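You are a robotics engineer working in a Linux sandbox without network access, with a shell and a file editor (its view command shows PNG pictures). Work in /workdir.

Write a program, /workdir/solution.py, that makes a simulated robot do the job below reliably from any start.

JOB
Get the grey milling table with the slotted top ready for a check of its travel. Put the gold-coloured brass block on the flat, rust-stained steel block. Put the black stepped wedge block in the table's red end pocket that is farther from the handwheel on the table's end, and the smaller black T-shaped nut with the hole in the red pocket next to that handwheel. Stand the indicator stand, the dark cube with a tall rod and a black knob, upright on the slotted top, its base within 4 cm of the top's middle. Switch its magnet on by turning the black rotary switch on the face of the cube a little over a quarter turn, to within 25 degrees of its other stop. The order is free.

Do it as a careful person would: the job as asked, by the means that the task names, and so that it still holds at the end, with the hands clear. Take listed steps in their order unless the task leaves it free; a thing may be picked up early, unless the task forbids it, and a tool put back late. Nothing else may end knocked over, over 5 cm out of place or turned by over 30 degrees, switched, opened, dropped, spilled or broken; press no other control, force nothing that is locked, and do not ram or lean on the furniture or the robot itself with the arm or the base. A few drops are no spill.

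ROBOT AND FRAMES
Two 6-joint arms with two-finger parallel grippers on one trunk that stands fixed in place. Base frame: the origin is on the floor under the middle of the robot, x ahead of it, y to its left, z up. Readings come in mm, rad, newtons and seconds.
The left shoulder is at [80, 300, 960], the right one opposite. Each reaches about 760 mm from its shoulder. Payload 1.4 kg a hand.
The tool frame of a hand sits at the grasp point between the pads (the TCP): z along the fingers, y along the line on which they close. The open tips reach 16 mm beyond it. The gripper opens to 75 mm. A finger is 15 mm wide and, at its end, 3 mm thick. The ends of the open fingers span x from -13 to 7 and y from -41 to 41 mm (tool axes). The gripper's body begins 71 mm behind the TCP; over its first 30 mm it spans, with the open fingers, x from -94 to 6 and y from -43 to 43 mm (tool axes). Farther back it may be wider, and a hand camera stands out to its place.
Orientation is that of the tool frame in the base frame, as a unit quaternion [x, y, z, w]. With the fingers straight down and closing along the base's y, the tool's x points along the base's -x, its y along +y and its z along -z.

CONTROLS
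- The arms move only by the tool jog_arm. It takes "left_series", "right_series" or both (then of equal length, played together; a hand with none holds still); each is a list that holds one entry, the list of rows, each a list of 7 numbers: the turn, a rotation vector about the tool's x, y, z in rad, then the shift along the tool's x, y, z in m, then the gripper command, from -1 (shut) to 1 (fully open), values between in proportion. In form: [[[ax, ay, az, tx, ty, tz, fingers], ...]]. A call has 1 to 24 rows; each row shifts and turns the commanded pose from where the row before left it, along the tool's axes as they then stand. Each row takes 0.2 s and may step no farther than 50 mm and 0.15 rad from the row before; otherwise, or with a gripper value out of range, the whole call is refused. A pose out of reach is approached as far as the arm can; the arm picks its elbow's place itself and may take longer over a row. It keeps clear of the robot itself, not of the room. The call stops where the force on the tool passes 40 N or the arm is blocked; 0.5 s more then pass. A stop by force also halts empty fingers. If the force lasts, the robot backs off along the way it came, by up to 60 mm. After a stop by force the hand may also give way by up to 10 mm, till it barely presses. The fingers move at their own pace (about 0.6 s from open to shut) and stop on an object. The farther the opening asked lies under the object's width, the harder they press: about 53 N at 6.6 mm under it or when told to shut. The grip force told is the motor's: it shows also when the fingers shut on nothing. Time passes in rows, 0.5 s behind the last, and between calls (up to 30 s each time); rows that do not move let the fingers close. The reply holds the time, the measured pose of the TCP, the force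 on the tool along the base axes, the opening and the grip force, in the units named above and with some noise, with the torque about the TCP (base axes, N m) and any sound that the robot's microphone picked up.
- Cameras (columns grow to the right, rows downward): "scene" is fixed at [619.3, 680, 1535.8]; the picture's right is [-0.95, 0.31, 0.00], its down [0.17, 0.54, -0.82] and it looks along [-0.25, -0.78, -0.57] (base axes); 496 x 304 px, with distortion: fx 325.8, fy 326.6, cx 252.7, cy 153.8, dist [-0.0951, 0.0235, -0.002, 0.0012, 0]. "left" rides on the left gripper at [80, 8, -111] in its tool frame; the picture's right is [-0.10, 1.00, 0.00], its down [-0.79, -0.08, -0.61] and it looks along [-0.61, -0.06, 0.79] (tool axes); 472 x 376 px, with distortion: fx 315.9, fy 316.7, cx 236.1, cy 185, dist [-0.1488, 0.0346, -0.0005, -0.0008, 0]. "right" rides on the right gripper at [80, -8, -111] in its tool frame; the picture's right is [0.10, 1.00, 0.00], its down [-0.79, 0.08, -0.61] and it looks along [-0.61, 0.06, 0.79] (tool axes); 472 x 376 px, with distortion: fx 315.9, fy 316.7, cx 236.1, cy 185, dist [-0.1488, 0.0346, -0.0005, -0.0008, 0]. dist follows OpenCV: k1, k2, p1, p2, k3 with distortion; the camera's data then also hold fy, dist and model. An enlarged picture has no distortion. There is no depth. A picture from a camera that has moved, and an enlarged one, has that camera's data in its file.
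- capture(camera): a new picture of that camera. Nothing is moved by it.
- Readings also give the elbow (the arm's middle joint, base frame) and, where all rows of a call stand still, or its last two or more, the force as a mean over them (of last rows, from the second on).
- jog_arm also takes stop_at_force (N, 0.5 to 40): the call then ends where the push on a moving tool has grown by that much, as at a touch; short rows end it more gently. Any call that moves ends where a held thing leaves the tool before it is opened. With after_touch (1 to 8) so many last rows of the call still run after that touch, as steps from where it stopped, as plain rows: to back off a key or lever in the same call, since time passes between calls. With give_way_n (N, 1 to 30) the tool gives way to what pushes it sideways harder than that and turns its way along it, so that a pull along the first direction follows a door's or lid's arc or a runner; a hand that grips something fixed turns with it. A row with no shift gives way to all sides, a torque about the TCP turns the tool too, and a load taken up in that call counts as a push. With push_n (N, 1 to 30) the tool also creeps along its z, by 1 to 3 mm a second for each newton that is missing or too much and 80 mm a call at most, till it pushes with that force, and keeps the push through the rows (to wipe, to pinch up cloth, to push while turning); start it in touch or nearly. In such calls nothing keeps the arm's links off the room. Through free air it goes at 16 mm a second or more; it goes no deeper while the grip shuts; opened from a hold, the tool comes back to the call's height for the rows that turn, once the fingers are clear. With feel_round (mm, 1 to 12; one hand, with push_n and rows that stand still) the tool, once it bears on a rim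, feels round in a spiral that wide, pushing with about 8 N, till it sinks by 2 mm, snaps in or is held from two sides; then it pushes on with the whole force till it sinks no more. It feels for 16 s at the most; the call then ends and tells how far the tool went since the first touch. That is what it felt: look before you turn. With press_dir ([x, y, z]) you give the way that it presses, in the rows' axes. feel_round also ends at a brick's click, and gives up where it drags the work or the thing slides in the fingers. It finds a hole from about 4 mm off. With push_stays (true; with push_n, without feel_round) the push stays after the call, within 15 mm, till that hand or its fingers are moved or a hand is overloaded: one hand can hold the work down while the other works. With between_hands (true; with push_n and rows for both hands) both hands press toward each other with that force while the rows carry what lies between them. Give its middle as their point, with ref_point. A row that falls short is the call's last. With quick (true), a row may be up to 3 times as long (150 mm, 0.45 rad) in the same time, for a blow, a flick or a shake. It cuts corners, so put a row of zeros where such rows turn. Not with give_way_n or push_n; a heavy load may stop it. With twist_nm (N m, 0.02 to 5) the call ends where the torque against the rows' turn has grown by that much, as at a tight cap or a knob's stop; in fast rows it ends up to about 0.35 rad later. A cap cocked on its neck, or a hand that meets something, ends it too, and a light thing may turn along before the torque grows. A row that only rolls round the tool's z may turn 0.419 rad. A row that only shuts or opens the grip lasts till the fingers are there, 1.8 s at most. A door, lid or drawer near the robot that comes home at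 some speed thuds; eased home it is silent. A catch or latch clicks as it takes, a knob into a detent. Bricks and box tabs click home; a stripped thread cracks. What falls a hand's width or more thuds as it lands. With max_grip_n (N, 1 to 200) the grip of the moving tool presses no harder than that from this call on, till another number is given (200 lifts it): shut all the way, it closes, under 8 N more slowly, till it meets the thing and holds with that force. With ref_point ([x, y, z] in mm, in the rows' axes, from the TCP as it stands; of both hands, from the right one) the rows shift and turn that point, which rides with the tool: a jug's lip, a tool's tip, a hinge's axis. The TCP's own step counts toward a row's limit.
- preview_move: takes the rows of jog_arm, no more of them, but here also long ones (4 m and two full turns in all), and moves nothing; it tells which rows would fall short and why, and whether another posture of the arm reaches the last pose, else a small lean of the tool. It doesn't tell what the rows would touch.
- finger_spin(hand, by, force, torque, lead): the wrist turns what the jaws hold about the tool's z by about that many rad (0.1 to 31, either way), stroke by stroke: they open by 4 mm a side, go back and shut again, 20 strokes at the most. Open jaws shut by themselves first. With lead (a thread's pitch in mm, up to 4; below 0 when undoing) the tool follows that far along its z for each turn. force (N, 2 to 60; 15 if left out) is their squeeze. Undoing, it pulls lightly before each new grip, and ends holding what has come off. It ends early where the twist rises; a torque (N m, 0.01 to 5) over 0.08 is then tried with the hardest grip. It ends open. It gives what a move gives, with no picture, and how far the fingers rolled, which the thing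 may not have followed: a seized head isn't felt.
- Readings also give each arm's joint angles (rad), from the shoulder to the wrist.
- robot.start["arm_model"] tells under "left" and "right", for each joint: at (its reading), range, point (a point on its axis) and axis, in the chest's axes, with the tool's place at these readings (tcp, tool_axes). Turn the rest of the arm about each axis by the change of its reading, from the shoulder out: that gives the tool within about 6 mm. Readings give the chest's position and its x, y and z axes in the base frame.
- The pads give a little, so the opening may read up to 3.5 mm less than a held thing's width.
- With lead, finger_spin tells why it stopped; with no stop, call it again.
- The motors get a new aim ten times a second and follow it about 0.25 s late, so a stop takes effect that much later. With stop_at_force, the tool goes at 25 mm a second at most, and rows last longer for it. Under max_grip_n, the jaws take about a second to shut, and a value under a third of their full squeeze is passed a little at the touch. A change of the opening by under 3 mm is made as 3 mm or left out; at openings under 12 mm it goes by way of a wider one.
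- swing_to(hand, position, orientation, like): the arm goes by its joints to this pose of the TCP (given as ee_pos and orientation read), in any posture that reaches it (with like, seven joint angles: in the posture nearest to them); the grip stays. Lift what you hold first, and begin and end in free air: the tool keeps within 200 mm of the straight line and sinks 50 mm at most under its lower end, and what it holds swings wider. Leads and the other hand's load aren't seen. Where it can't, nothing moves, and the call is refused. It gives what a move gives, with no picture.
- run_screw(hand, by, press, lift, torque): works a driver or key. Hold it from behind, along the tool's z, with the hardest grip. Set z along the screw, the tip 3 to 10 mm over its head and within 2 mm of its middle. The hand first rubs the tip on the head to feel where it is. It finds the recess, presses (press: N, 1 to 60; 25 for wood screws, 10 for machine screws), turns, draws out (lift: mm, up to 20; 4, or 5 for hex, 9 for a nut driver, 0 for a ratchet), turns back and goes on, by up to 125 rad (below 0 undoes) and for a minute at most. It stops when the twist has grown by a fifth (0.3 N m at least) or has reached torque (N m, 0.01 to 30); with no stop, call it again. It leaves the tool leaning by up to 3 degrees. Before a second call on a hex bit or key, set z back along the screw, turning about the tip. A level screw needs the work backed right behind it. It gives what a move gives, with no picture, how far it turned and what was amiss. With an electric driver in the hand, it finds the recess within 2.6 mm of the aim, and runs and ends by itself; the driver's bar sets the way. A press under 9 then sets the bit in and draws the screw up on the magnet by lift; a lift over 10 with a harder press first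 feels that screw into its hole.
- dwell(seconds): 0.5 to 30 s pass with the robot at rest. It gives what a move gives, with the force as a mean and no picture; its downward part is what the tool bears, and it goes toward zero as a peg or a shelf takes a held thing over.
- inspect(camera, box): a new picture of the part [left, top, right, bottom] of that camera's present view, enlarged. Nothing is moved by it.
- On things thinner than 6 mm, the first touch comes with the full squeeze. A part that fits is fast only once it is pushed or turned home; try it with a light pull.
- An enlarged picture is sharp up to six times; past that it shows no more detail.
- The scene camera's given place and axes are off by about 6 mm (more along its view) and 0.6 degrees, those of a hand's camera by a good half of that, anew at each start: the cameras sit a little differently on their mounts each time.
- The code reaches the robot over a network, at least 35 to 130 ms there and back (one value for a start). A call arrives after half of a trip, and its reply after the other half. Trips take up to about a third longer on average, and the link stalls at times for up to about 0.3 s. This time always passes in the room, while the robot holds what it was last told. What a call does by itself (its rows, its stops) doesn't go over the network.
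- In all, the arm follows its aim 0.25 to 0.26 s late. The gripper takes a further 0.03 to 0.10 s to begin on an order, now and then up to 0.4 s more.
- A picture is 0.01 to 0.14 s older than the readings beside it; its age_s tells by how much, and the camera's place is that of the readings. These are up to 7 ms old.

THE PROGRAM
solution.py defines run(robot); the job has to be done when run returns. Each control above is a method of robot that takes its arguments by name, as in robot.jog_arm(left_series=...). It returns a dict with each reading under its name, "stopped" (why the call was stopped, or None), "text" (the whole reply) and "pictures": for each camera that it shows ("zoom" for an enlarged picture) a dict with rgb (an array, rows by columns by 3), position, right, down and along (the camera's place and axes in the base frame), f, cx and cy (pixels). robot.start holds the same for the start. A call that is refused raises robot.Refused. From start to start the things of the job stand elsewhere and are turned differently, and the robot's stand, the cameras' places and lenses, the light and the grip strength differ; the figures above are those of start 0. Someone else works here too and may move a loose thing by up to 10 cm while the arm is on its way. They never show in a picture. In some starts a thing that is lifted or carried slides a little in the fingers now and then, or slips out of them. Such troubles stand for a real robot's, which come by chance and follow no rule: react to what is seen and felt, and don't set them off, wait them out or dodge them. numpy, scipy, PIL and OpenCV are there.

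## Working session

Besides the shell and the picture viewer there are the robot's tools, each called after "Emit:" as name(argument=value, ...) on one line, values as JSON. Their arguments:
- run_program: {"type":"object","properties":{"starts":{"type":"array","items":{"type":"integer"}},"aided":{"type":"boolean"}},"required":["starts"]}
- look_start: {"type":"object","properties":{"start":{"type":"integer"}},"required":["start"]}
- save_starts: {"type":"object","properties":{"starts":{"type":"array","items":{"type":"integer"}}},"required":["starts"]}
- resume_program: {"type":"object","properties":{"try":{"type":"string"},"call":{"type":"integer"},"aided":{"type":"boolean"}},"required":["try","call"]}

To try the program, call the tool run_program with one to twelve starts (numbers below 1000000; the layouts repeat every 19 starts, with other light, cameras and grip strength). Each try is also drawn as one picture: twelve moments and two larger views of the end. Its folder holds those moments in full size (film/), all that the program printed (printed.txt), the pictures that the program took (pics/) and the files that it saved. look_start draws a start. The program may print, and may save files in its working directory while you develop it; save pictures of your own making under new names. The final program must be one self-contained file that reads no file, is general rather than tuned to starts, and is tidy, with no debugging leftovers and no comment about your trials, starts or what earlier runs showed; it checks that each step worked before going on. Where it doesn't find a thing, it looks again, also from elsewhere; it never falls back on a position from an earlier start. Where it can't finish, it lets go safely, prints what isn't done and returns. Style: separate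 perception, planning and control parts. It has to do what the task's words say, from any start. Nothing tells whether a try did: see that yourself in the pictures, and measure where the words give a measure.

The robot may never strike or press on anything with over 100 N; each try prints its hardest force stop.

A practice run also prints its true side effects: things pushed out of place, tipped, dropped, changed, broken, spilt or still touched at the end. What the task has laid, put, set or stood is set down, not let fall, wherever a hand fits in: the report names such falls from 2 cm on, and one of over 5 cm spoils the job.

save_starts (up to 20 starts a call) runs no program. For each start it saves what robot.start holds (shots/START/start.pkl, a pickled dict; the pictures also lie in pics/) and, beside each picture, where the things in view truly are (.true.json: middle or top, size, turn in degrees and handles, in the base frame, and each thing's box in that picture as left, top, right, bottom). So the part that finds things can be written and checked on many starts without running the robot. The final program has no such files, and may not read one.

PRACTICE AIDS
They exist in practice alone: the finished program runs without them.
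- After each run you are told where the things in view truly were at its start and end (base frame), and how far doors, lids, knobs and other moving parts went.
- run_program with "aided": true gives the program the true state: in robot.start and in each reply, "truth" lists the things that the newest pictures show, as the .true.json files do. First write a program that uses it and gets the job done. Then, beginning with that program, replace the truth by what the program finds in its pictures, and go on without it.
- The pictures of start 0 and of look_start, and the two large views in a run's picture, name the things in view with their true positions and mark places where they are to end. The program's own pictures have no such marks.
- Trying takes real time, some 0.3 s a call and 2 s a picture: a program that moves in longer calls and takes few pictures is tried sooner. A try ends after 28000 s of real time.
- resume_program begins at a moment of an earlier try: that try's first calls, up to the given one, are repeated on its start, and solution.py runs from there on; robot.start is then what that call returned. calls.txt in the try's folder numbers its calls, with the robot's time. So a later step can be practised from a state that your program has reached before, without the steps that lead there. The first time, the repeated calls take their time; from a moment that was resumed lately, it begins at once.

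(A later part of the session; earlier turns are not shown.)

Emit:
run_program(starts=[4,9], aided=true)

```text
start 4: the program crashed; ended at 0 s after 0 calls; force stops 0; side effects: none; picture: runs/002_start4/film.png
truly, at the start (base frame, mm): brass block middle [430.0, -104.0, 990.0], turned 86.0 degrees; steel block middle [351.0, 53.0, 890.0], turned -6.0 degrees; step block middle [506.0, -203.0, 992.0], turned 120.0 degrees; left red pocket top [479.0, -31.0, 961.0], turned -90.0 degrees; T-slot nut middle [546.0, -299.0, 984.0], turned 143.0 degrees; right red pocket top [478.0, -419.0, 961.0], turned -90.0 degrees; magnetic indicator stand middle [453.0, 121.0, 992.0], turned -102.0 degrees; slotted table top top [478.0, -228.0, 977.0], turned -90.0 degrees; magnet switch middle [418.0, 128.0, 906.0], turned to 0.0 degrees (shut 0.0, open 100.0); stand clamp middle [453.0, 121.0, 1012.0], slid to -0.0 (shut -10.0, open 75.0); right wing screw middle [377.0, -266.0, 946.0], turned to -0.0 degrees (shut 0.0, open 180.0); stand arm middle [467.0, 122.0, 985.0], turned to -0.0 degrees (shut 0.0, open 360.0); end handwheel middle [478.0, -503.0, 954.0], turned to 0.6 degrees (shut 0.0, open 360.0); clamp knob middle [449.0, 92.0, 1012.0], turned to 180.0 degrees (shut 0.0, open 180.0); front handwheel middle [311.0, -214.0, 911.0], turned to -2.1 degrees (shut 0.0, open 360.0); end handwheel grip middle [496.0, -547.0, 927.0], turned to 0.1 degrees (shut 0.0, open 360.0)
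truly, at the end (base frame, mm): brass block middle [430.0, -104.0, 990.0], turned 86.0 degrees; steel block middle [351.0, 53.0, 890.0], turned -6.0 degrees; step block middle [506.0, -203.0, 992.0], turned 120.0 degrees; left red pocket top [479.0, -31.0, 961.0], turned -90.0 degrees; T-slot nut middle [546.0, -299.0, 984.0], turned 143.0 degrees; right red pocket top [478.0, -419.0, 961.0], turned -90.0 degrees; magnetic indicator stand middle [453.0, 121.0, 992.0], turned -102.0 degrees; slotted table top top [478.0, -228.0, 977.0], turned -90.0 degrees; magnet switch middle [418.0, 128.0, 906.0], turned to 0.0 degrees (shut 0.0, open 100.0); stand clamp middle [453.0, 121.0, 1012.0], slid to -0.0 (shut -10.0, open 75.0); right wing screw middle [377.0, -266.0, 946.0], turned to -0.0 degrees (shut 0.0, open 180.0); stand arm middle [467.0, 122.0, 985.0], turned to -0.0 degrees (shut 0.0, open 360.0); end handwheel middle [478.0, -503.0, 954.0], turned to 0.6 degrees (shut 0.0, open 360.0); clamp knob middle [449.0, 92.0, 1012.0], turned to 180.0 degrees (shut 0.0, open 180.0); front handwheel middle [311.0, -214.0, 911.0], turned to -2.1 degrees (shut 0.0, open 360.0); end handwheel grip middle [496.0, -547.0, 927.0], turned to 0.1 degrees (shut 0.0, open 360.0)
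truly, parts that move: magnet switch turns from 0 (shut) to 100 (open) degrees: 0 at the start, 0 to 0 on the way, 0 at the end; stand clamp slides from -10 (shut) to 75 (open) mm: -0 at the start, -0 to -0 on the way, -0 at the end; right wing screw turns from 0 (shut) to 180 (open) degrees: -0 at the start, -0 to -0 on the way, -0 at the end; stand arm turns from 0 (shut) to 360 (open) degrees: -0 at the start, -0 to -0 on the way, -0 at the end; end handwheel turns from 0 (shut) to 360 (open) degrees: 0.6 at the start, 0.6 to 0.6 on the way, 0.6 at the end; clamp knob turns from 0 (shut) to 180 (open) degrees: 180 at the start, 180 to 180 on the way, 180 at the end; front handwheel turns from 0 (shut) to 360 (open) degrees: -2.1 at the start, -2.1 to -2.1 on the way, -2.1 at the end; end handwheel grip turns from 0 (shut) to 360 (open) degrees: 0.1 at the start, 0.1 to 0.1 on the way, 0.1 at the end
dict_keys(['stopped', 'text', 'time_s', 'left_ee_pos', 'left_orientation', 'left_contact_force', 'left_ft_torque', 'left_opening', 'left_gripper_force', 'left_joint angles', 'left_elbow', 'right_ee_pos', 'right_orientation', 'right_contact_force', 'right_ft_torque', 'right_opening', 'right_gripper_force', 'right_joint angles', 'right_elbow', 'chest position', 'chest axes', 'truth', 'pictures', 'arm_model'])
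<class 'list'>
['brass block', 'steel block', 'step block', 'left red pocket', 'T-slot nut', 'right red pocket', 'magnetic indicator stand', 'slotted table top', 'magnet switch', 'stand clamp', 'right wing screw', 'stand arm', 'end handwheel', 'clamp knob', 'front handwheel', 'end handwheel grip']
Traceback (most recent call last):
  File "solution.py", line 11, in run
    b=things[n]['box']
      ~~~~~~~~~^^^^^^^
KeyError: 'box'

start 9: the program crashed; ended at 0 s after 0 calls; force stops 0; side effects: none; picture: runs/002_start9/film.png
truly, at the start (base frame, mm): brass block middle [602.0, -39.0, 990.0], turned 65.0 degrees; steel block middle [454.0, 108.0, 890.0], turned -83.0 degrees; step block middle [603.0, -241.0, 992.0], turned -108.0 degrees; left red pocket top [578.0, 19.0, 961.0], turned -90.0 degrees; T-slot nut middle [600.0, -318.0, 984.0], turned 17.0 degrees; right red pocket top [578.0, -369.0, 961.0], turned -90.0 degrees; magnetic indicator stand middle [614.0, 164.0, 992.0], turned 39.0 degrees; slotted table top top [578.0, -178.0, 977.0], turned -90.0 degrees; magnet switch middle [637.0, 136.0, 906.0], turned to 0.0 degrees (shut 0.0, open 100.0); front handwheel middle [411.0, -164.0, 911.0], turned to -1.6 degrees (shut 0.0, open 360.0); front handwheel grip middle [367.0, -134.0, 898.0], turned to -0.4 degrees (shut 0.0, open 360.0); stand arm middle [603.0, 172.0, 985.0], turned to -0.0 degrees (shut 0.0, open 360.0); stand clamp middle [614.0, 164.0, 1012.0], slid to -0.0 (shut -10.0, open 75.0); cross slide table middle [556.0, -170.0, 905.0], turned -90.0 degrees; clamp knob middle [635.0, 184.0, 1012.0], turned to 180.0 degrees (shut 0.0, open 180.0); slotted table middle [578.0, -187.0, 960.0], slid to -0.0 (shut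 -95.0, open 115.0)
truly, at the end (base frame, mm): brass block middle [602.0, -39.0, 990.0], turned 65.0 degrees; steel block middle [454.0, 108.0, 890.0], turned -83.0 degrees; step block middle [603.0, -241.0, 992.0], turned -108.0 degrees; left red pocket top [578.0, 19.0, 961.0], turned -90.0 degrees; T-slot nut middle [600.0, -318.0, 984.0], turned 17.0 degrees; right red pocket top [578.0, -369.0, 961.0], turned -90.0 degrees; magnetic indicator stand middle [614.0, 164.0, 992.0], turned 39.0 degrees; slotted table top top [578.0, -178.0, 977.0], turned -90.0 degrees; magnet switch middle [637.0, 136.0, 906.0], turned to 0.0 degrees (shut 0.0, open 100.0); front handwheel middle [411.0, -164.0, 911.0], turned to -1.6 degrees (shut 0.0, open 360.0); front handwheel grip middle [367.0, -134.0, 898.0], turned to -0.4 degrees (shut 0.0, open 360.0); stand arm middle [603.0, 172.0, 985.0], turned to -0.0 degrees (shut 0.0, open 360.0); stand clamp middle [614.0, 164.0, 1012.0], slid to -0.0 (shut -10.0, open 75.0); cross slide table middle [556.0, -170.0, 905.0], turned -90.0 degrees; clamp knob middle [635.0, 184.0, 1012.0], turned to 180.0 degrees (shut 0.0, open 180.0); slotted table middle [578.0, -187.0, 960.0], slid to -0.0 (shut -95.0, open 115.0)
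truly, parts that move: magnet switch turns from 0 (shut) to 100 (open) degrees: 0 at the start, 0 to 0 on the way, 0 at the end; front handwheel turns from 0 (shut) to 360 (open) degrees: -1.6 at the start, -1.6 to -1.6 on the way, -1.6 at the end; front handwheel grip turns from 0 (shut) to 360 (open) degrees: -0.4 at the start, -0.4 to -0.4 on the way, -0.4 at the end; stand arm turns from 0 (shut) to 360 (open) degrees: -0 at the start, -0 to -0 on the way, -0 at the end; stand clamp slides from -10 (shut) to 75 (open) mm: -0 at the start, -0 to -0 on the way, -0 at the end; clamp knob turns from 0 (shut) to 180 (open) degrees: 180 at the start, 180 to 180 on the way, 180 at the end; slotted table slides from -95 (shut) to 115 (open) mm: -0 at the start, -0 to -0 on the way, -0 at the end
dict_keys(['stopped', 'text', 'time_s', 'left_ee_pos', 'left_orientation', 'left_contact_force', 'left_ft_torque', 'left_opening', 'left_gripper_force', 'left_joint angles', 'left_elbow', 'right_ee_pos', 'right_orientation', 'right_contact_force', 'right_ft_torque', 'right_opening', 'right_gripper_force', 'right_joint angles', 'right_elbow', 'chest position', 'chest axes', 'truth', 'pictures', 'arm_model'])
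<class 'list'>
['brass block', 'steel block', 'step block', 'left red pocket', 'T-slot nut', 'right red pocket', 'magnetic indicator stand', 'slotted table top', 'magnet switch', 'front handwheel', 'front handwheel grip', 'stand arm', 'stand clamp', 'cross slide table', 'clamp knob', 'slotted table']
Traceback (most recent call last):
  File "solution.py", line 11, in run
    b=things[n]['box']
      ~~~~~~~~~^^^^^^^
KeyError: 'box'
```

```bash
cd /workdir; cat > solution.py <<'E'
import numpy as np, cv2, pickle
def proj(p,X):
    d=np.array(X,float)-p['position']
    x,y=d@p['right']/(d@p['along']),d@p['down']/(d@p['along'])
    k=p['dist']; r2=x*x+y*y; s=1+k[0]*r2+k[1]*r2*r2
    return p['cx']+p['f']*x*s,p['cy']+p['fy']*y*s
def run(robot):
    s=robot.start
    things={t['name']:t for t in s['truth']}
    P=s['pictures']['scene']
    for n,h in [('brass block',25),('steel block',25),('step block',25),('T-slot nut',25),('magnetic indicator stand',50),('magnet switch',25)]:
        if n not in things: continue
        cx,cy=proj(P,things[n]['centre'])
        w=h*496/304
        r=robot.inspect(camera='scene',box=[int(max(0,cx-w)),int(max(0,cy-h)),int(min(496,cx+w)),int(min(304,cy+h))])
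        p=r['pictures']['zoom']
        if n=='brass block':
            print(r['text'][:600], r.keys())
        print({k:(v if k!='rgb' else v.shape) for k,v in p.items()})
    print([m for m in dir(robot) if not m.startswith('_')])
E
```

```text
(no output)
```

Emit:
run_program(starts=[4], aided=true)

```text
start 4: the program ran to its end; ended at 1 s after 6 calls; force stops 0; side effects: none; picture: runs/003_start4/film.png
truly, at the start (base frame, mm): brass block middle [430.0, -104.0, 990.0], turned 86.0 degrees; steel block middle [351.0, 53.0, 890.0], turned -6.0 degrees; step block middle [506.0, -203.0, 992.0], turned 120.0 degrees; left red pocket top [479.0, -31.0, 961.0], turned -90.0 degrees; T-slot nut middle [546.0, -299.0, 984.0], turned 143.0 degrees; right red pocket top [478.0, -419.0, 961.0], turned -90.0 degrees; magnetic indicator stand middle [453.0, 121.0, 992.0], turned -102.0 degrees; slotted table top top [478.0, -228.0, 977.0], turned -90.0 degrees; magnet switch middle [418.0, 128.0, 906.0], turned to 0.0 degrees (shut 0.0, open 100.0); stand clamp middle [453.0, 121.0, 1012.0], slid to -0.0 (shut -10.0, open 75.0); right wing screw middle [377.0, -266.0, 946.0], turned to -0.0 degrees (shut 0.0, open 180.0); stand arm middle [467.0, 122.0, 985.0], turned to -0.0 degrees (shut 0.0, open 360.0); end handwheel middle [478.0, -503.0, 954.0], turned to 0.6 degrees (shut 0.0, open 360.0); clamp knob middle [449.0, 92.0, 1012.0], turned to 180.0 degrees (shut 0.0, open 180.0); front handwheel middle [311.0, -214.0, 911.0], turned to -2.1 degrees (shut 0.0, open 360.0); end handwheel grip middle [496.0, -547.0, 927.0], turned to 0.1 degrees (shut 0.0, open 360.0)
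truly, at the end (base frame, mm): brass block middle [430.0, -104.0, 990.0], turned 86.0 degrees; steel block middle [351.0, 53.0, 890.0], turned -6.0 degrees; step block middle [506.0, -203.0, 992.0], turned 120.0 degrees; left red pocket top [479.0, -31.0, 961.0], turned -90.0 degrees; T-slot nut middle [546.0, -299.0, 984.0], turned 143.0 degrees; right red pocket top [478.0, -419.0, 961.0], turned -90.0 degrees; magnetic indicator stand middle [453.0, 121.0, 992.0], turned -102.0 degrees; slotted table top top [478.0, -228.0, 977.0], turned -90.0 degrees; magnet switch middle [418.0, 128.0, 906.0], turned to 0.0 degrees (shut 0.0, open 100.0); stand clamp middle [453.0, 121.0, 1012.0], slid to -0.0 (shut -10.0, open 75.0); right wing screw middle [377.0, -266.0, 946.0], turned to -0.0 degrees (shut 0.0, open 180.0); stand arm middle [467.0, 122.0, 985.0], turned to -0.0 degrees (shut 0.0, open 360.0); end handwheel middle [478.0, -503.0, 954.0], turned to 0.6 degrees (shut 0.0, open 360.0); clamp knob middle [449.0, 92.0, 1012.0], turned to 180.0 degrees (shut 0.0, open 180.0); front handwheel middle [311.0, -214.0, 911.0], turned to -2.1 degrees (shut 0.0, open 360.0); end handwheel grip middle [496.0, -547.0, 927.0], turned to 0.1 degrees (shut 0.0, open 360.0)
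truly, parts that move: magnet switch turns from 0 (shut) to 100 (open) degrees: 0 at the start, 0 to 0 on the way, 0 at the end; stand clamp slides from -10 (shut) to 75 (open) mm: -0 at the start, -0 to -0 on the way, -0 at the end; right wing screw turns from 0 (shut) to 180 (open) degrees: -0 at the start, -0 to -0 on the way, -0 at the end; stand arm turns from 0 (shut) to 360 (open) degrees: -0 at the start, -0 to -0 on the way, -0 at the end; end handwheel turns from 0 (shut) to 360 (open) degrees: 0.6 at the start, 0.6 to 0.6 on the way, 0.6 at the end; clamp knob turns from 0 (shut) to 180 (open) degrees: 180 at the start, 180 to 180 on the way, 180 at the end; front handwheel turns from 0 (shut) to 360 (open) degrees: -2.1 at the start, -2.1 to -2.1 on the way, -2.1 at the end; end handwheel grip turns from 0 (shut) to 360 (open) degrees: 0.1 at the start, 0.1 to 0.1 on the way, 0.1 at the end
6.01 times; it has an f, cx and cy of its own dict_keys(['stopped', 'text', '6.01 times; it has an f, cx and cy of its own', 'truth', 'pictures'])
{'position': array([ 686.8,  604.3, 1539.5]), 'right': array([-0.8943,  0.4474,  0.    ]), 'down': array([ 0.2401,  0.4799, -0.8439]), 'along': array([-0.3775, -0.7547, -0.5365]), 'f': 2239.8, 'cx': 463.8, 'cy': 6.3, 'age_s': 0.068, 'rgb': (305, 496, 3)}
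{'position': array([ 686.8,  604.3, 1539.5]), 'right': array([-0.8943,  0.4474,  0.    ]), 'down': array([ 0.2401,  0.4799, -0.8439]), 'along': array([-0.3775, -0.7547, -0.5365]), 'f': 2230.5, 'cx': 116.2, 'cy': -354.3, 'age_s': 0.054, 'rgb': (305, 496, 3)}
{'position': array([ 686.8,  604.3, 1539.5]), 'right': array([-0.8943,  0.4474,  0.    ]), 'down': array([ 0.2401,  0.4799, -0.8439]), 'along': array([-0.3775, -0.7547, -0.5365]), 'f': 2219.0, 'cx': 708.8, 'cy': 84.6, 'age_s': 0.071, 'rgb': (305, 496, 3)}
{'position': array([ 686.8,  604.3, 1539.5]), 'right': array([-0.8943,  0.4474,  0.    ]), 'down': array([ 0.2401,  0.4799, -0.8439]), 'along': array([-0.3775, -0.7547, -0.5365]), 'f': 2228.2, 'cx': 853.8, 'cy': 150.7, 'age_s': 0.077, 'rgb': (305, 496, 3)}
{'position': array([ 686.8,  604.3, 1539.5]), 'right': array([-0.8943,  0.4474,  0.    ]), 'down': array([ 0.2401,  0.4799, -0.8439]), 'along': array([-0.3775, -0.7547, -0.5365]), 'f': 1109.6, 'cx': 261.1, 'cy': -107.6, 'age_s': 0.054, 'rgb': (305, 496, 3)}
{'position': array([ 686.8,  604.3, 1539.5]), 'right': array([-0.8943,  0.4474,  0.    ]), 'down': array([ 0.2401,  0.4799, -0.8439]), 'along': array([-0.3775, -0.7547, -0.5365]), 'f': 2208.2, 'cx': 174.4, 'cy': -512.6, 'age_s': 0.097, 'rgb': (305, 496, 3)}
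['Refused', 'start']
```

```bash
cd /workdir; ls -R runs/003_start4; cat runs/003_start4/calls.txt; cat > mont.py <<'E'
import sys,cv2,numpy as np,os
def mont(files,out,cols=3,scale=1.0,label=True):
    ims=[cv2.imread(f) if isinstance(f,str) else f for f in files]
    H=max(i.shape[0] for i in ims);W=max(i.shape[1] for i in ims)
    L=[]
    for f,i in zip(files,ims):
        o=np.zeros((H,W,3),np.uint8);o[:i.shape[0],:i.shape[1]]=i
        if scale!=1: o=cv2.resize(o,None,fx=scale,fy=scale,interpolation=cv2.INTER_AREA if scale<1 else cv2.INTER_CUBIC)
        if label and isinstance(f,str): cv2.putText(o,os.path.basename(f)[:-4],(3,14),0,0.45,(0,255,255),1)
        L.append(o)
    while len(L)%cols: L.append(np.zeros_like(L[0]))
    cv2.imwrite(out,np.vstack([np.hstack(L[r:r+cols]) for r in range(0,len(L),cols)]))
if __name__=='__main__':
    mont(sys.argv[4:],sys.argv[1],int(sys.argv[2]),float(sys.argv[3]))
E
python3 mont.py v/a.png 3 1 runs/003_start4/pics/*zoom*.png
```

```text
runs/003_start4:
calls.txt
film
film.png
pics
printed.txt
solution.py

runs/003_start4/film:
00_0s.png
01_0s.png
02_0s.png
03_0s.png
04_0s.png
05_0s.png
06_1s.png
07_1s.png
08_1s.png
09_1s.png
10_1s.png
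11_1s.png

runs/003_start4/pics:
000_left.json
000_left.png
000_right.json
000_right.png
000_scene.json
000_scene.png
001_zoom.json
001_zoom.png
002_zoom.json
002_zoom.png
003_zoom.json
003_zoom.png
004_zoom.json
004_zoom.png
005_zoom.json
005_zoom.png
006_zoom.json
006_zoom.png
1 0.1 s inspect
2 0.2 s inspect
3 0.4 s inspect
4 0.5 s inspect
5 0.6 s inspect
6 0.7 s inspect
```

View /workdir/v/a.png

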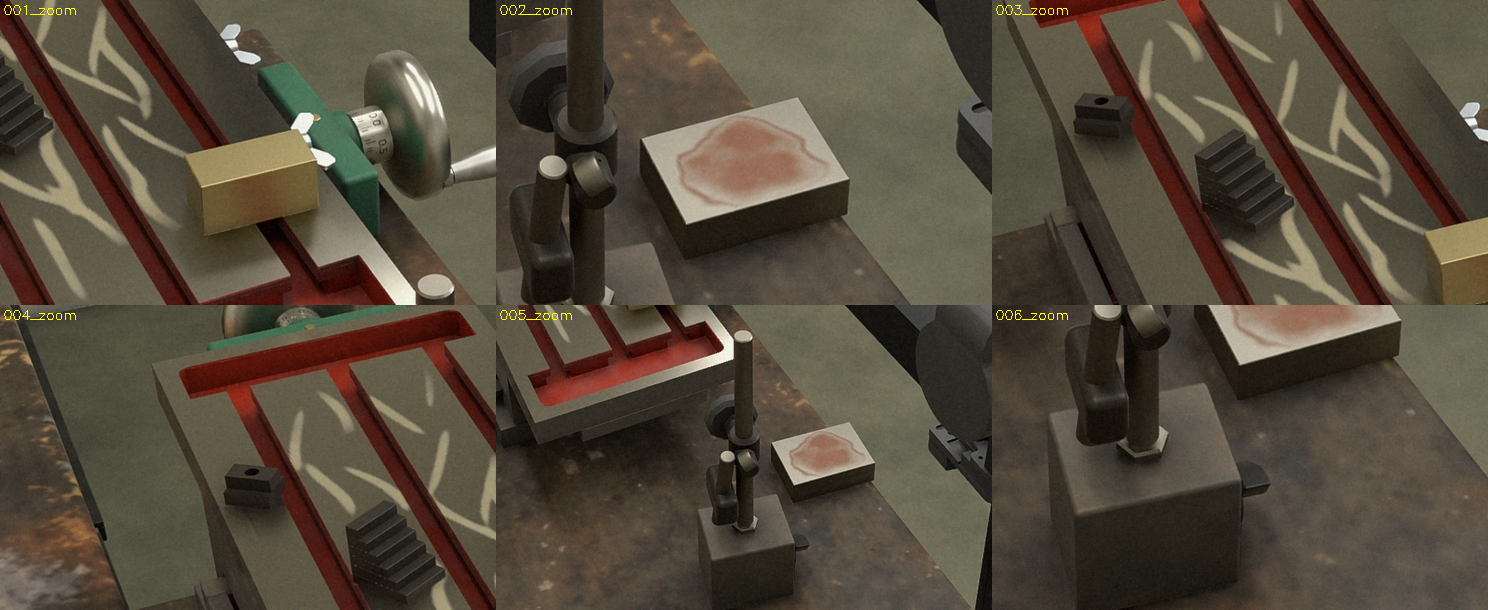

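```bash
cd /workdir; mkdir -p dev; cat > dev/kin.py <<'E'
import numpy as np
from scipy.spatial.transform import Rotation as Rot
def rv(v): return Rot.from_rotvec(v).as_matrix()
def axrot(a,t):
    x,y,z=a; c,s=np.cos(t),np.sin(t); C=1-c
    return np.array([[c+x*x*C,x*y*C-z*s,x*z*C+y*s],[y*x*C+z*s,c+y*y*C,y*z*C-x*s],[z*x*C-y*s,z*y*C+x*s,c+z*z*C]])
IDX=[0,1,3,4,5,6]
class Arm:
    def __init__(s,start,side):
        m=start['arm_model'][side]
        C=np.array(start['chest axes']).T; c=np.array(start['chest position'])
        s.at=np.array(m['at'])[IDX]; s.rng=np.array(m['range'])[IDX]
        s.pt=np.array(m['point'])[IDX]@C.T+c
        ax=np.array(m['axis'])[IDX]@C.T; s.ax=ax/np.linalg.norm(ax,axis=1)[:,None]
        s.tcp=C@np.array(m['tcp'])+c
        u,_,v=np.linalg.svd(C@np.array(m['tool_axes']).T); s.R=u@v
    def chain(s,q):
        R=np.eye(3);t=np.zeros(3);P=[];A=[]
        for i in range(6):
            P.append(R@s.pt[i]+t);A.append(R@s.ax[i])
            Ri=axrot(s.ax[i],q[i]-s.at[i])
            t=R@(s.pt[i]-Ri@s.pt[i])+t;R=R@Ri
        return R@s.tcp+t,R@s.R,np.array(P),np.array(A)
    def fk(s,q): return s.chain(q)[:2]
    def ik(s,p,R,q0=None,it=60):
        q=np.array(s.at if q0 is None else q0,float)
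        for k in range(it):
            pp,RR,P,A=s.chain(q)
            e=np.r_[(p-pp)/200,Rot.from_matrix(R@RR.T).as_rotvec()]
            if np.linalg.norm(e)<1e-4: return q
            J=np.vstack([np.cross(A,pp-P).T/200,A.T])
            d=J.T@np.linalg.solve(J@J.T+1e-3*np.eye(6),e)
            d*=min(1,0.5/np.abs(d).max())
            q=np.clip(q+d,s.rng[:,0],s.rng[:,1])
        return None
def tool(yaw,tilt,roll=0):
    R0=np.diag([-1.,1,-1])
    return rv([0,0,np.radians(yaw)])@rv([0,-np.radians(tilt),0])@R0@rv([0,0,np.radians(roll)])
E
cd dev; python3 -c "
from kin import *
import pickle
np.set_printoptions(precision=3,suppress=True,linewidth=150)
for n in (0,4,11):
  s=pickle.load(open(f'../shots/{n}/start.pkl','rb'))
  for side in ('left','right'):
    a=Arm(s,side)
    q=np.array([0,0,np.pi/2,0,np.pi/2,0])
    p,R,P,A=a.chain(q)
    print(n,side,p,R.ravel());
    if n==0: print(P,A)
a=Arm(s,'left')
for z in (990,1030,1100):
 for tilt in (0,10,20,30,40,50,60,75,90):
  r=max([x for x in range(300,900,5) if a.ik(np.array([60+x,300,z]),tool(0,tilt)) is not None])
  print(z,tilt,r,end=' | ')
 print()
"

```

```text
0 left [ 565.33   300.093 1239.955] [ 0.  0.  1.  0.  1. -0. -1.  0.  0.]
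[[  60.     300.1    919.   ]
 [  80.001  300.029  959.9  ]
 [  79.955  300.064 1223.88 ]
 [ 324.983  300.071 1283.947]
 [ 399.029  300.126 1323.476]
 [ 434.285  300.086 1283.945]] [[ 0.  0. -1.]
 [ 0.  1.  0.]
 [ 0.  1. -0.]
 [ 0.  1.  0.]
 [-0.  0.  1.]
 [-1.  0. -0.]]
0 right [ 565.316 -299.83  1239.956] [ 0.  0.  1.  0.  1. -0. -1.  0.  0.]
[[  60.    -299.9    919.   ]
 [  80.    -299.855  959.9  ]
 [  79.96  -299.875 1223.894]
 [ 325.004 -299.845 1283.907]
 [ 398.977 -299.852 1323.385]
 [ 434.305 -299.927 1283.93 ]] [[ 0.  0.  1.]
 [-0.  1.  0.]
 [-0.  1. -0.]
 [-0.  1. -0.]
 [ 0.  0. -1.]
 [ 1. -0.  0.]]
4 left [ 565.344  299.908 1239.904] [-0.  0.  1.  0.  1. -0. -1.  0. -0.]
4 right [ 565.3   -300.087 1239.951] [ 0. -0.  1.  0.  1.  0. -1.  0.  0.]
11 left [ 565.171  300.116 1240.135] [-0. -0.  1.  0.  1.  0. -1.  0. -0.]
11 right [ 565.153 -299.851 1240.12 ] [-0. -0.  1. -0.  1.  0. -1. -0. -0.]
990 0 370 | 990 10 445 | 990 20 500 | 990 30 545 | 990 40 595 | 990 50 640 | 990 60 685 | 990 75 735 | 990 90 770 | Traceback (most recent call last):
  File "<string>", line 16, in <module>
    r=max([x for x in range(300,900,5) if a.ik(np.array([60+x,300,z]),tool(0,tilt)) is not None])
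ValueError: max() iterable argument is empty
```

```bash
cd /workdir; cat > dev/exp_base.py <<'E'
import pickle, cv2
np.set_printoptions(precision=2,suppress=True,linewidth=170)
def proj(p,X):
    d=np.array(X,float)-p['position']
    x,y=d@p['right']/(d@p['along']),d@p['down']/(d@p['along'])
    k=p['dist']; r2=x*x+y*y; s=1+k[0]*r2+k[1]*r2*r2
    return p['cx']+p['f']*x*s,p['cy']+p['fy']*y*s
def pose(r,side): return np.array(r[side+'_ee_pos']),Rot.from_quat(r[side+'_orientation']).as_matrix()
def rows_to(p0,R0,p1,R1,g,step=40,ang=0.12):
    w=Rot.from_matrix(R0.T@R1).as_rotvec()
    n=int(max(1,np.ceil(np.linalg.norm(p1-p0)/step),np.ceil(np.linalg.norm(w)/ang)))
    out=[];R=R0
    for i in range(n):
        out.append([*(w/n),*(R.T@(p1-p0)/n/1000),g]); R=R@rv(w/n)
    return [[float(x) for x in r] for r in out]
def zoom(robot,X,h):
    cx,cy=proj(robot.start['pictures']['scene'],X); w=h*496/304
    cx=min(max(cx,w),496-w);cy=min(max(cy,h),304-h)
    return robot.inspect(camera='scene',box=[int(cx-w),int(cy-h),int(cx+w),int(cy+h)])
E
cat > dev/e1.py <<'E'
def run(robot):
    s=robot.start; log=[]
    side='right'; arm=Arm(s,side)
    p,R=pose(s,side)
    def go(p1,R1,g=1):
        nonlocal p,R
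        p1=np.array(p1,float)
        if arm.ik(p1,R1) is None: print('no ik',p1)
        rows=rows_to(p,R,p1,R1,g)
        r=robot.jog_arm(**{side+'_series':[rows]})
        p,R=p1,R1
        pm,Rm=pose(r,side)
        pf,Rf=arm.fk(np.array(r[side+'_joint angles'])[IDX])
        print('cmd',p1,'err',pm-p1,np.degrees(Rot.from_matrix(Rm@R1.T).as_rotvec()),'fk-read',pf-pm,np.degrees(Rot.from_matrix(Rf@Rm.T).as_rotvec()),'F',r[side+'_contact_force'],r['stopped'],r['time_s'],list(r['pictures']))
        return r
    r=go([280,-300,1000],tool(0,15))
    print(r['text'])
    for P,Rr in [([330,-300,1090],tool(0,25)),([420,-250,1080],tool(10,30)),([500,-220,1050],tool(10,30)),([500,-130,1060],tool(20,35)),([520,-200,1080],tool(10,30,80)),([520,-200,1080],tool(10,30,0)),([520,-200,1080],tool(10,35,-80)),([520,-300,1040],tool(0,30,0))]:
        r=go(P,Rr)
        c=robot.capture(camera=side); 
        z=zoom(robot,np.array(P)+[-30,0,40],50)
        log.append((r,c,z))
    print(c['text'])
    r=robot.dwell(seconds=1); print(r['text'])
    print(robot.preview_move(right_series=[[[0,0,0,0,0,0.01,1]]])['text'])
    r=go(p,R,-1)
    c=robot.capture(camera=side); z=zoom(robot,p+[-10,0,20],25); log.append((r,c,z))
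    r=go(p,R,0); print(r['right_opening'])
    c=robot.capture(camera=side); z=zoom(robot,p+[-10,0,20],25); log.append((r,c,z))
    pickle.dump(log,open('log.pkl','wb'))
E
cat dev/kin.py dev/exp_base.py dev/e1.py > solution.py
```

```text
(no output)
```

Emit:
run_program(starts=[0], aided=true)

```text
start 0: the program ran to its end; ended at 24 s after 33 calls; force stops 0; side effects: none; picture: runs/004_start0/film.png
truly, at the start (base frame, mm): brass block middle [500.0, -30.0, 990.0], turned -90.0 degrees; steel block middle [430.0, 170.0, 890.0], turned -90.0 degrees; step block middle [500.0, -130.0, 992.0], turned -88.0 degrees; left red pocket top [529.0, 70.0, 961.0], turned -90.0 degrees; T-slot nut middle [500.0, -220.0, 984.0], turned -90.0 degrees; right red pocket top [528.0, -318.0, 961.0], turned -90.0 degrees; magnetic indicator stand middle [550.0, 230.0, 992.0], turned -90.0 degrees; slotted table top top [529.0, -128.0, 977.0], turned -90.0 degrees; magnet switch middle [514.0, 229.0, 906.0], turned to 0.0 degrees (shut 0.0, open 100.0); right wing screw middle [427.0, -166.0, 946.0], turned to 0.0 degrees (shut 0.0, open 180.0); front handwheel middle [361.0, -114.0, 911.0], turned to -1.4 degrees (shut 0.0, open 360.0); front handwheel grip middle [318.0, -84.0, 898.0], turned to -0.3 degrees (shut 0.0, open 360.0); end handwheel middle [528.0, -403.0, 954.0], turned to 0.4 degrees (shut 0.0, open 360.0); left wing screw middle [427.0, -75.0, 946.0], turned to 0.0 degrees (shut 0.0, open 180.0); cross slide table middle [507.0, -120.0, 905.0], turned -90.0 degrees; stand arm middle [563.0, 234.0, 985.0], turned to -0.0 degrees (shut 0.0, open 360.0)
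truly, at the end (base frame, mm): brass block middle [500.0, -30.0, 990.0], turned -90.0 degrees; steel block middle [430.0, 170.0, 890.0], turned -90.0 degrees; step block middle [500.0, -130.0, 992.0], turned -88.0 degrees; left red pocket top [529.0, 70.0, 961.0], turned -90.0 degrees; T-slot nut middle [529.0, -324.0, 968.0], turned -79.0 degrees; right red pocket top [528.0, -318.0, 961.0], turned -90.0 degrees; magnetic indicator stand middle [550.0, 230.0, 992.0], turned -90.0 degrees; slotted table top top [529.0, -128.0, 977.0], turned -90.0 degrees; magnet switch middle [514.0, 229.0, 906.0], turned to 0.0 degrees (shut 0.0, open 100.0); end handwheel middle [528.0, -403.0, 954.0], turned to 0.4 degrees (shut 0.0, open 360.0); slotted table middle [529.0, -137.0, 960.0], slid to -0.0 (shut -95.0, open 115.0); end handwheel grip middle [546.0, -447.0, 927.0], turned to -0.0 degrees (shut 0.0, open 360.0); right wing screw middle [427.0, -166.0, 946.0], turned to 0.0 degrees (shut 0.0, open 180.0); cross slide table middle [507.0, -120.0, 905.0], turned -90.0 degrees; left wing screw middle [427.0, -75.0, 946.0], turned to 0.0 degrees (shut 0.0, open 180.0); front handwheel middle [361.0, -114.0, 911.0], turned to -1.4 degrees (shut 0.0, open 360.0)
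truly, parts that move: magnet switch turns from 0 (shut) to 100 (open) degrees: 0 at the start, 0 to 0 on the way, 0 at the end; right wing screw turns from 0 (shut) to 180 (open) degrees: 0 at the start, 0 to 0 on the way, 0 at the end; front handwheel turns from 0 (shut) to 360 (open) degrees: -1.4 at the start, -1.4 to -1.4 on the way, -1.4 at the end; front handwheel grip turns from 0 (shut) to 360 (open) degrees: -0.3 at the start, -0.3 to -0.3 on the way, -0.3 at the end; end handwheel turns from 0 (shut) to 360 (open) degrees: 0.4 at the start, 0.4 to 0.4 on the way, 0.4 at the end; left wing screw turns from 0 (shut) to 180 (open) degrees: 0 at the start, 0 to 0 on the way, 0 at the end; stand arm turns from 0 (shut) to 360 (open) degrees: -0 at the start, -0 to -0 on the way, -0 at the end; stand clamp slides from -10 (shut) to 75 (open) mm: -0 at the start, -0 to -0 on the way, -0 at the end
2, 1.569, -0.003]
right_elbow: [9.8, -300.1, 1214.9]
right joints allow a turn about the tool's z of: [2.269, -2.269]
chest position: [0.0, 0.1, 959.9]
chest axes: [[1.0, 0.0, 0.0], [0.0, 1.0, 0.0], [0.0, 0.0, 1.0]]
cmd [ 330. -300. 1090.] err [-2.2 -0.9  0.4] [-0.14  0.04  0.09] fk-read [ 0.06  0.35 -0.32] [ 0.05  0.05 -0.05] F [-4.0, 0.6, -5.2] None 2.4 []
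cmd [ 420. -250. 1080.] err [-3.6 -4.4  1.1] [-0.09  0.47 -0.51] fk-read [-0.1   0.05  0.18] [-0.02 -0.05 -0.02] F [-6.7, -0.3, -5.7] None 3.6 []
cmd [ 500. -220. 1050.] err [-3.6 -2.4  1.3] [0.15 0.46 0.39] fk-read [-0.15  0.71 -0.36] [ 0.03 -0.03 -0.02] F [-7.8, -2.9, -5.6] None 4.9 []
cmd [ 500. -130. 1060.] err [-3.2 -1.1  1.3] [0.01 0.38 0.07] fk-read [-0.22  0.59  0.23] [-0.04 -0.08  0.11] F [-7.4, -3.4, -4.0] None 6.2 []
cmd [ 520. -200. 1080.] err [ 3.3  0.  -4.8] [-0.58  0.31  0.35] fk-read [-0.14 -0.02 -0.09] [-0.    0.07  0.01] F [4.7, 1.4, 1.8] None 9.5 []
cmd [ 520. -200. 1080.] err [ 0.  -1.9 -0.9] [ 0.33  0.37 -0.28] fk-read [ 0.13 -0.08  0.21] [-0.   -0.09  0.07] F [5.5, 1.4, 4.2] None 12.6 []
cmd [ 520. -200. 1080.] err [ 1.3 -0.3 -4.2] [-0.06  0.77 -0.32] fk-read [-0.31 -0.29 -0.33] [ 0.03  0.03 -0.09] F [4.7, 1.2, 1.5] None 15.7 []
cmd [ 520. -300. 1040.] err [-0.6 -0.5  2.9] [-0.45 -0.49  0.35] fk-read [ 0.18  0.32 -0.27] [-0.07  0.03  0.05] F [-5.0, -0.5, -2.1] None 18.9 []
taken
time_s: 20.6
left_ee_pos: [306.3, 299.8, 884.9]
left_orientation: [0.005, 1.0, 0.004, 0.002]
left_contact_force: [-0.3, -0.2, 0.1]
left_mean force: [0.11, -0.18, -0.14]
left_ft_torque: [-0.02, -0.02, 0.0]
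left_opening: 75.0
left_gripper_force: 0.1
left_joint angles: [0.007, 0.138, 0.0, 2.065, 0.935, 1.58, -0.003]
left_elbow: [116.1, 299.9, 1222.0]
right_ee_pos: [519.4, -300.6, 1043.0]
right_orientation: [-0.004, 0.965, -0.003, 0.263]
right_contact_force: [-3.6, 0.4, -2.5]
right_mean force: [-4.14, 0.19, -2.52]
right_ft_torque: [-0.06, -0.03, 0.02]
right_opening: 75.0
right_gripper_force: 0.2
right_joint angles: [0.002, 0.449, 0.0, 1.063, 1.098, 1.576, -0.009]
right_elbow: [194.0, -300.2, 1197.9]
chest position: [0.0, 0.1, 959.9]
chest axes: [[1.0, 0.0, 0.0], [0.0, 1.0, 0.0], [0.0, 0.0, 1.0]]
every row is in reach
cmd [ 520. -300. 1040.] err [-0.7 -0.8  2.9] [-0.28 -0.38  0.16] fk-read [ 0.21  0.29 -0.23] [-0.03 -0.03  0.12] F [-4.7, 0.1, -2.7] None 21.9 []
cmd [ 520. -300. 1040.] err [-0.7 -0.1  3.2] [-0.31 -0.38  0.27] fk-read [ 0.13  0.34 -0.09] [-0.05 -0.08  0.09] F [-0.2, -0.2, -0.5] None 23.8 []
38.0
```

View /workdir/runs/004_start0/film.png

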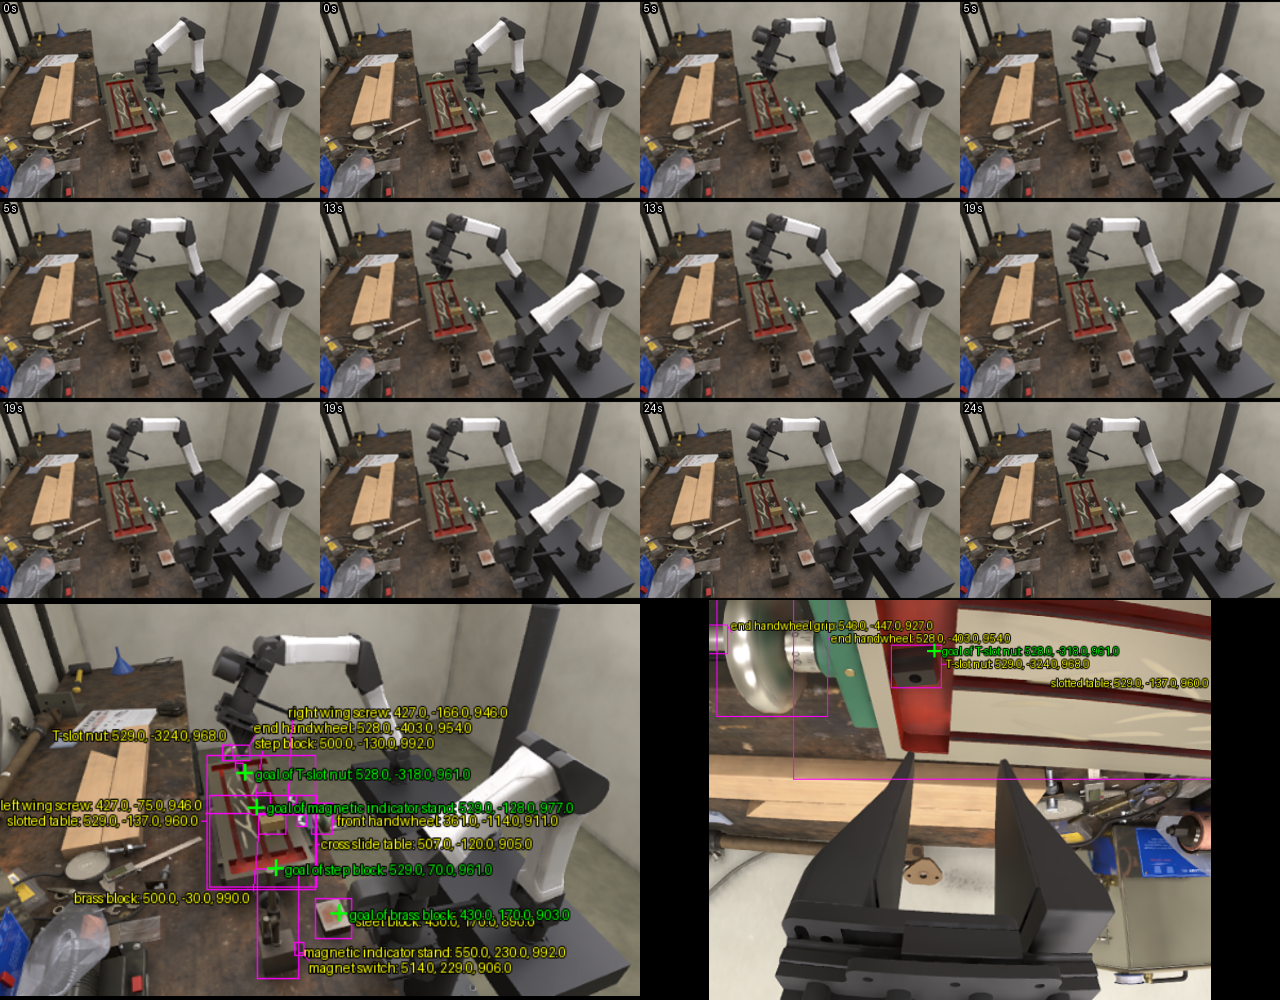

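```bash
cd /workdir; ls runs/004_start0 runs/004_start0/pics | tr '\n' ' '; python3 mont.py v/a.png 4 0.8 $(ls runs/004_start0/pics/*right.png | tail -n +2);  python3 mont.py v/b.png 3 1 runs/004_start0/pics/*zoom.png
```

```text
runs/004_start0: calls.txt film film.png log.pkl pics printed.txt solution.py  runs/004_start0/pics: 000_left.json 000_left.png 000_right.json 000_right.png 000_scene.json 000_scene.png 003_right.json 003_right.png 004_zoom.json 004_zoom.png 006_right.json 006_right.png 007_zoom.json 007_zoom.png 009_right.json 009_right.png 010_zoom.json 010_zoom.png 013_right.json 013_right.png 014_zoom.json 014_zoom.png 016_right.json 016_right.png 017_zoom.json 017_zoom.png 020_right.json 020_right.png 021_zoom.json 021_zoom.png 023_right.json 023_right.png 024_zoom.json 024_zoom.png 027_right.json 027_right.png 028_zoom.json 028_zoom.png 032_right.json 032_right.png 033_zoom.json 033_zoom.png 035_right.json 035_right.png 036_zoom.json 036_zoom.png 
```

View /workdir/v/a.png

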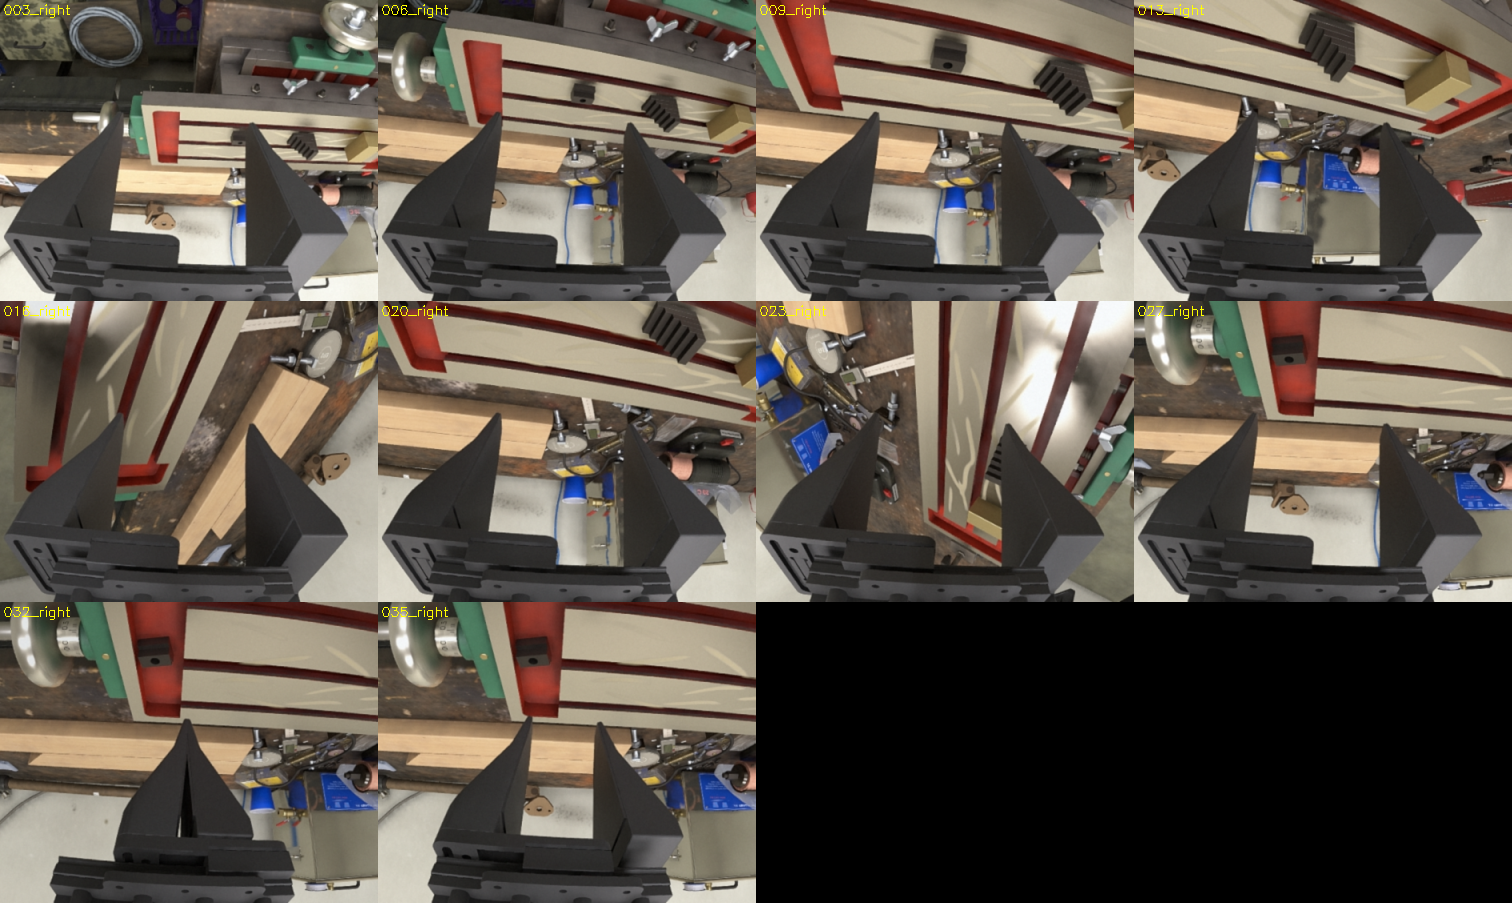

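View /workdir/v/b.png

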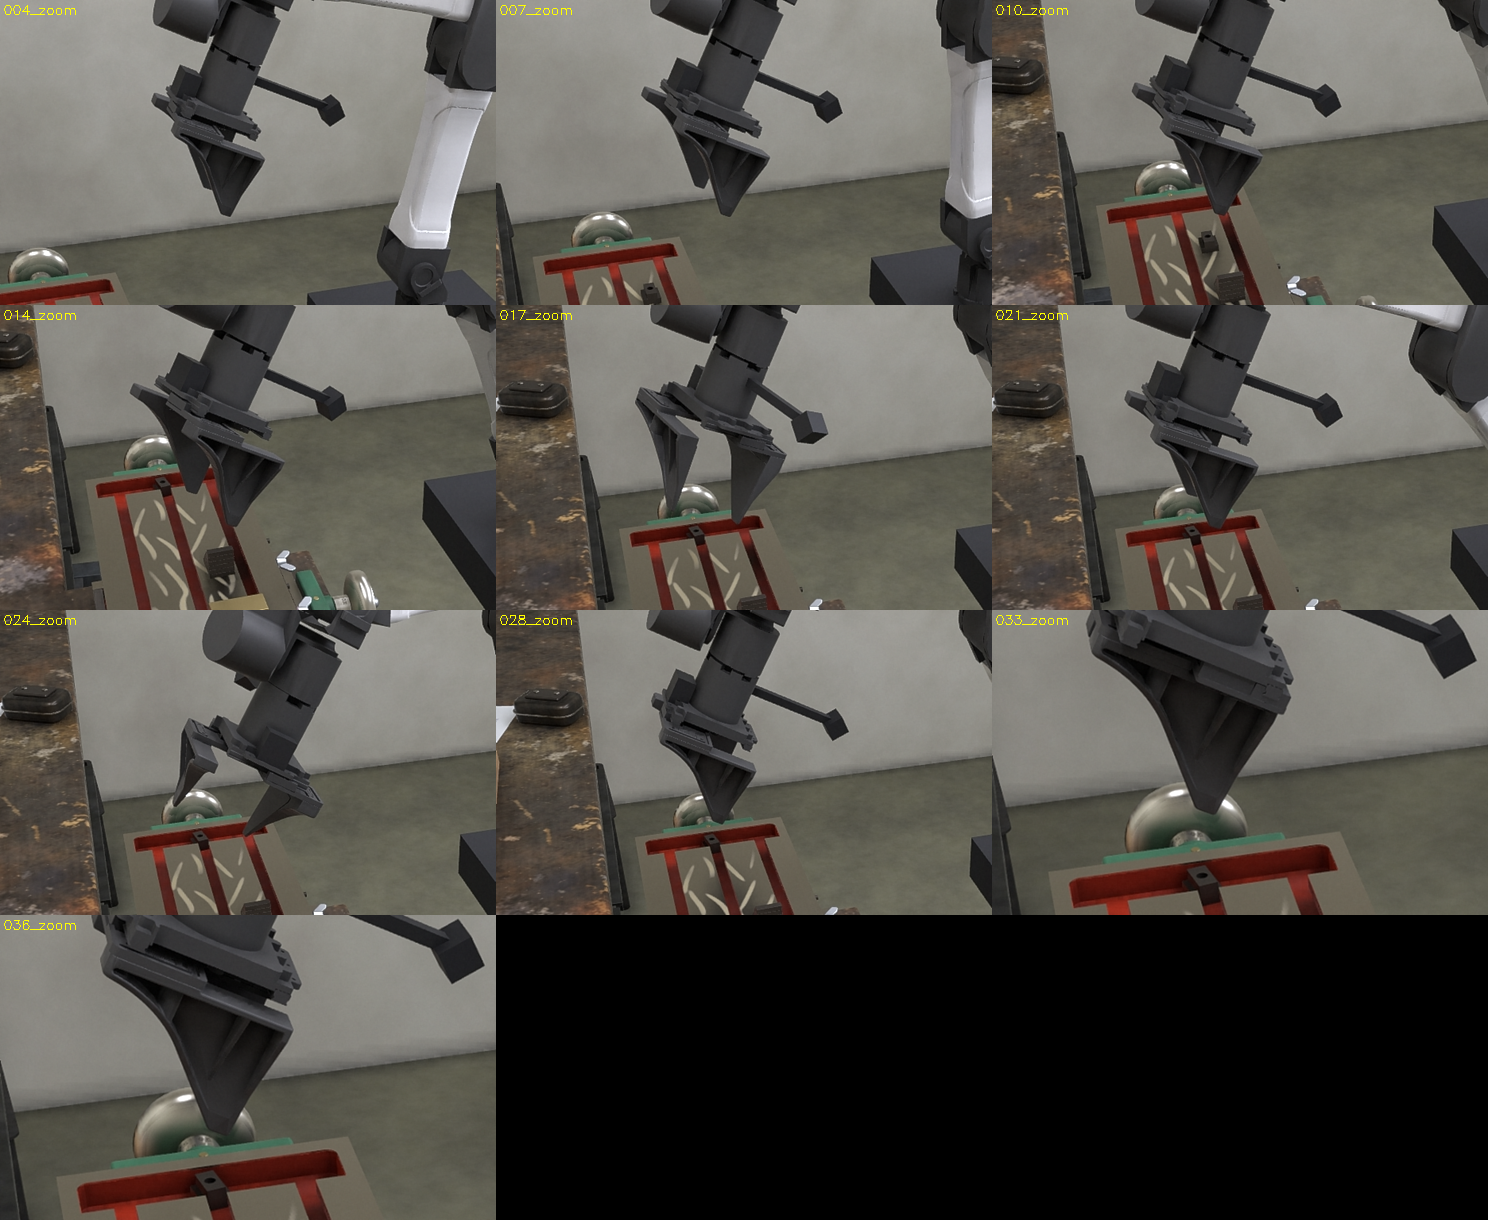

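```bash
cd /workdir; cat > dev/e2.py <<'E'
def run(robot):
    s=robot.start; log={'start':s}
    th={t['name']:t for t in s['truth']}
    c=np.array(th['slotted table top']['top'])
    def z(name,X,h):
        log[name]=zoom(robot,X,h)['pictures']['zoom']
    for i,dy in enumerate((-150,0,150)): z('table%d'%i,c+[0,dy,0],40)
    z('tableall',c+[-40,-40,-20],85)
    z('pocketL',c+[0,194,0],25.4); z('pocketR',c+[0,-194,0],25.4)
    for n in ['brass block','steel block','step block','T-slot nut']:
        if n in th: z(n,th[n]['centre'],25.4)
    X=np.array(th['magnetic indicator stand']['centre'])
    z('stand',X,45); z('standlo',X+[0,0,-70],25.4); z('standhi',X+[0,0,40],25.4)
    z('bench0',c+[-50,330,-70],60); z('bench1',c+[80,400,-40],60)
    pickle.dump(log,open('log.pkl','wb'))
E
cat dev/kin.py dev/exp_base.py dev/e2.py > solution.py
```

```text
(no output)
```

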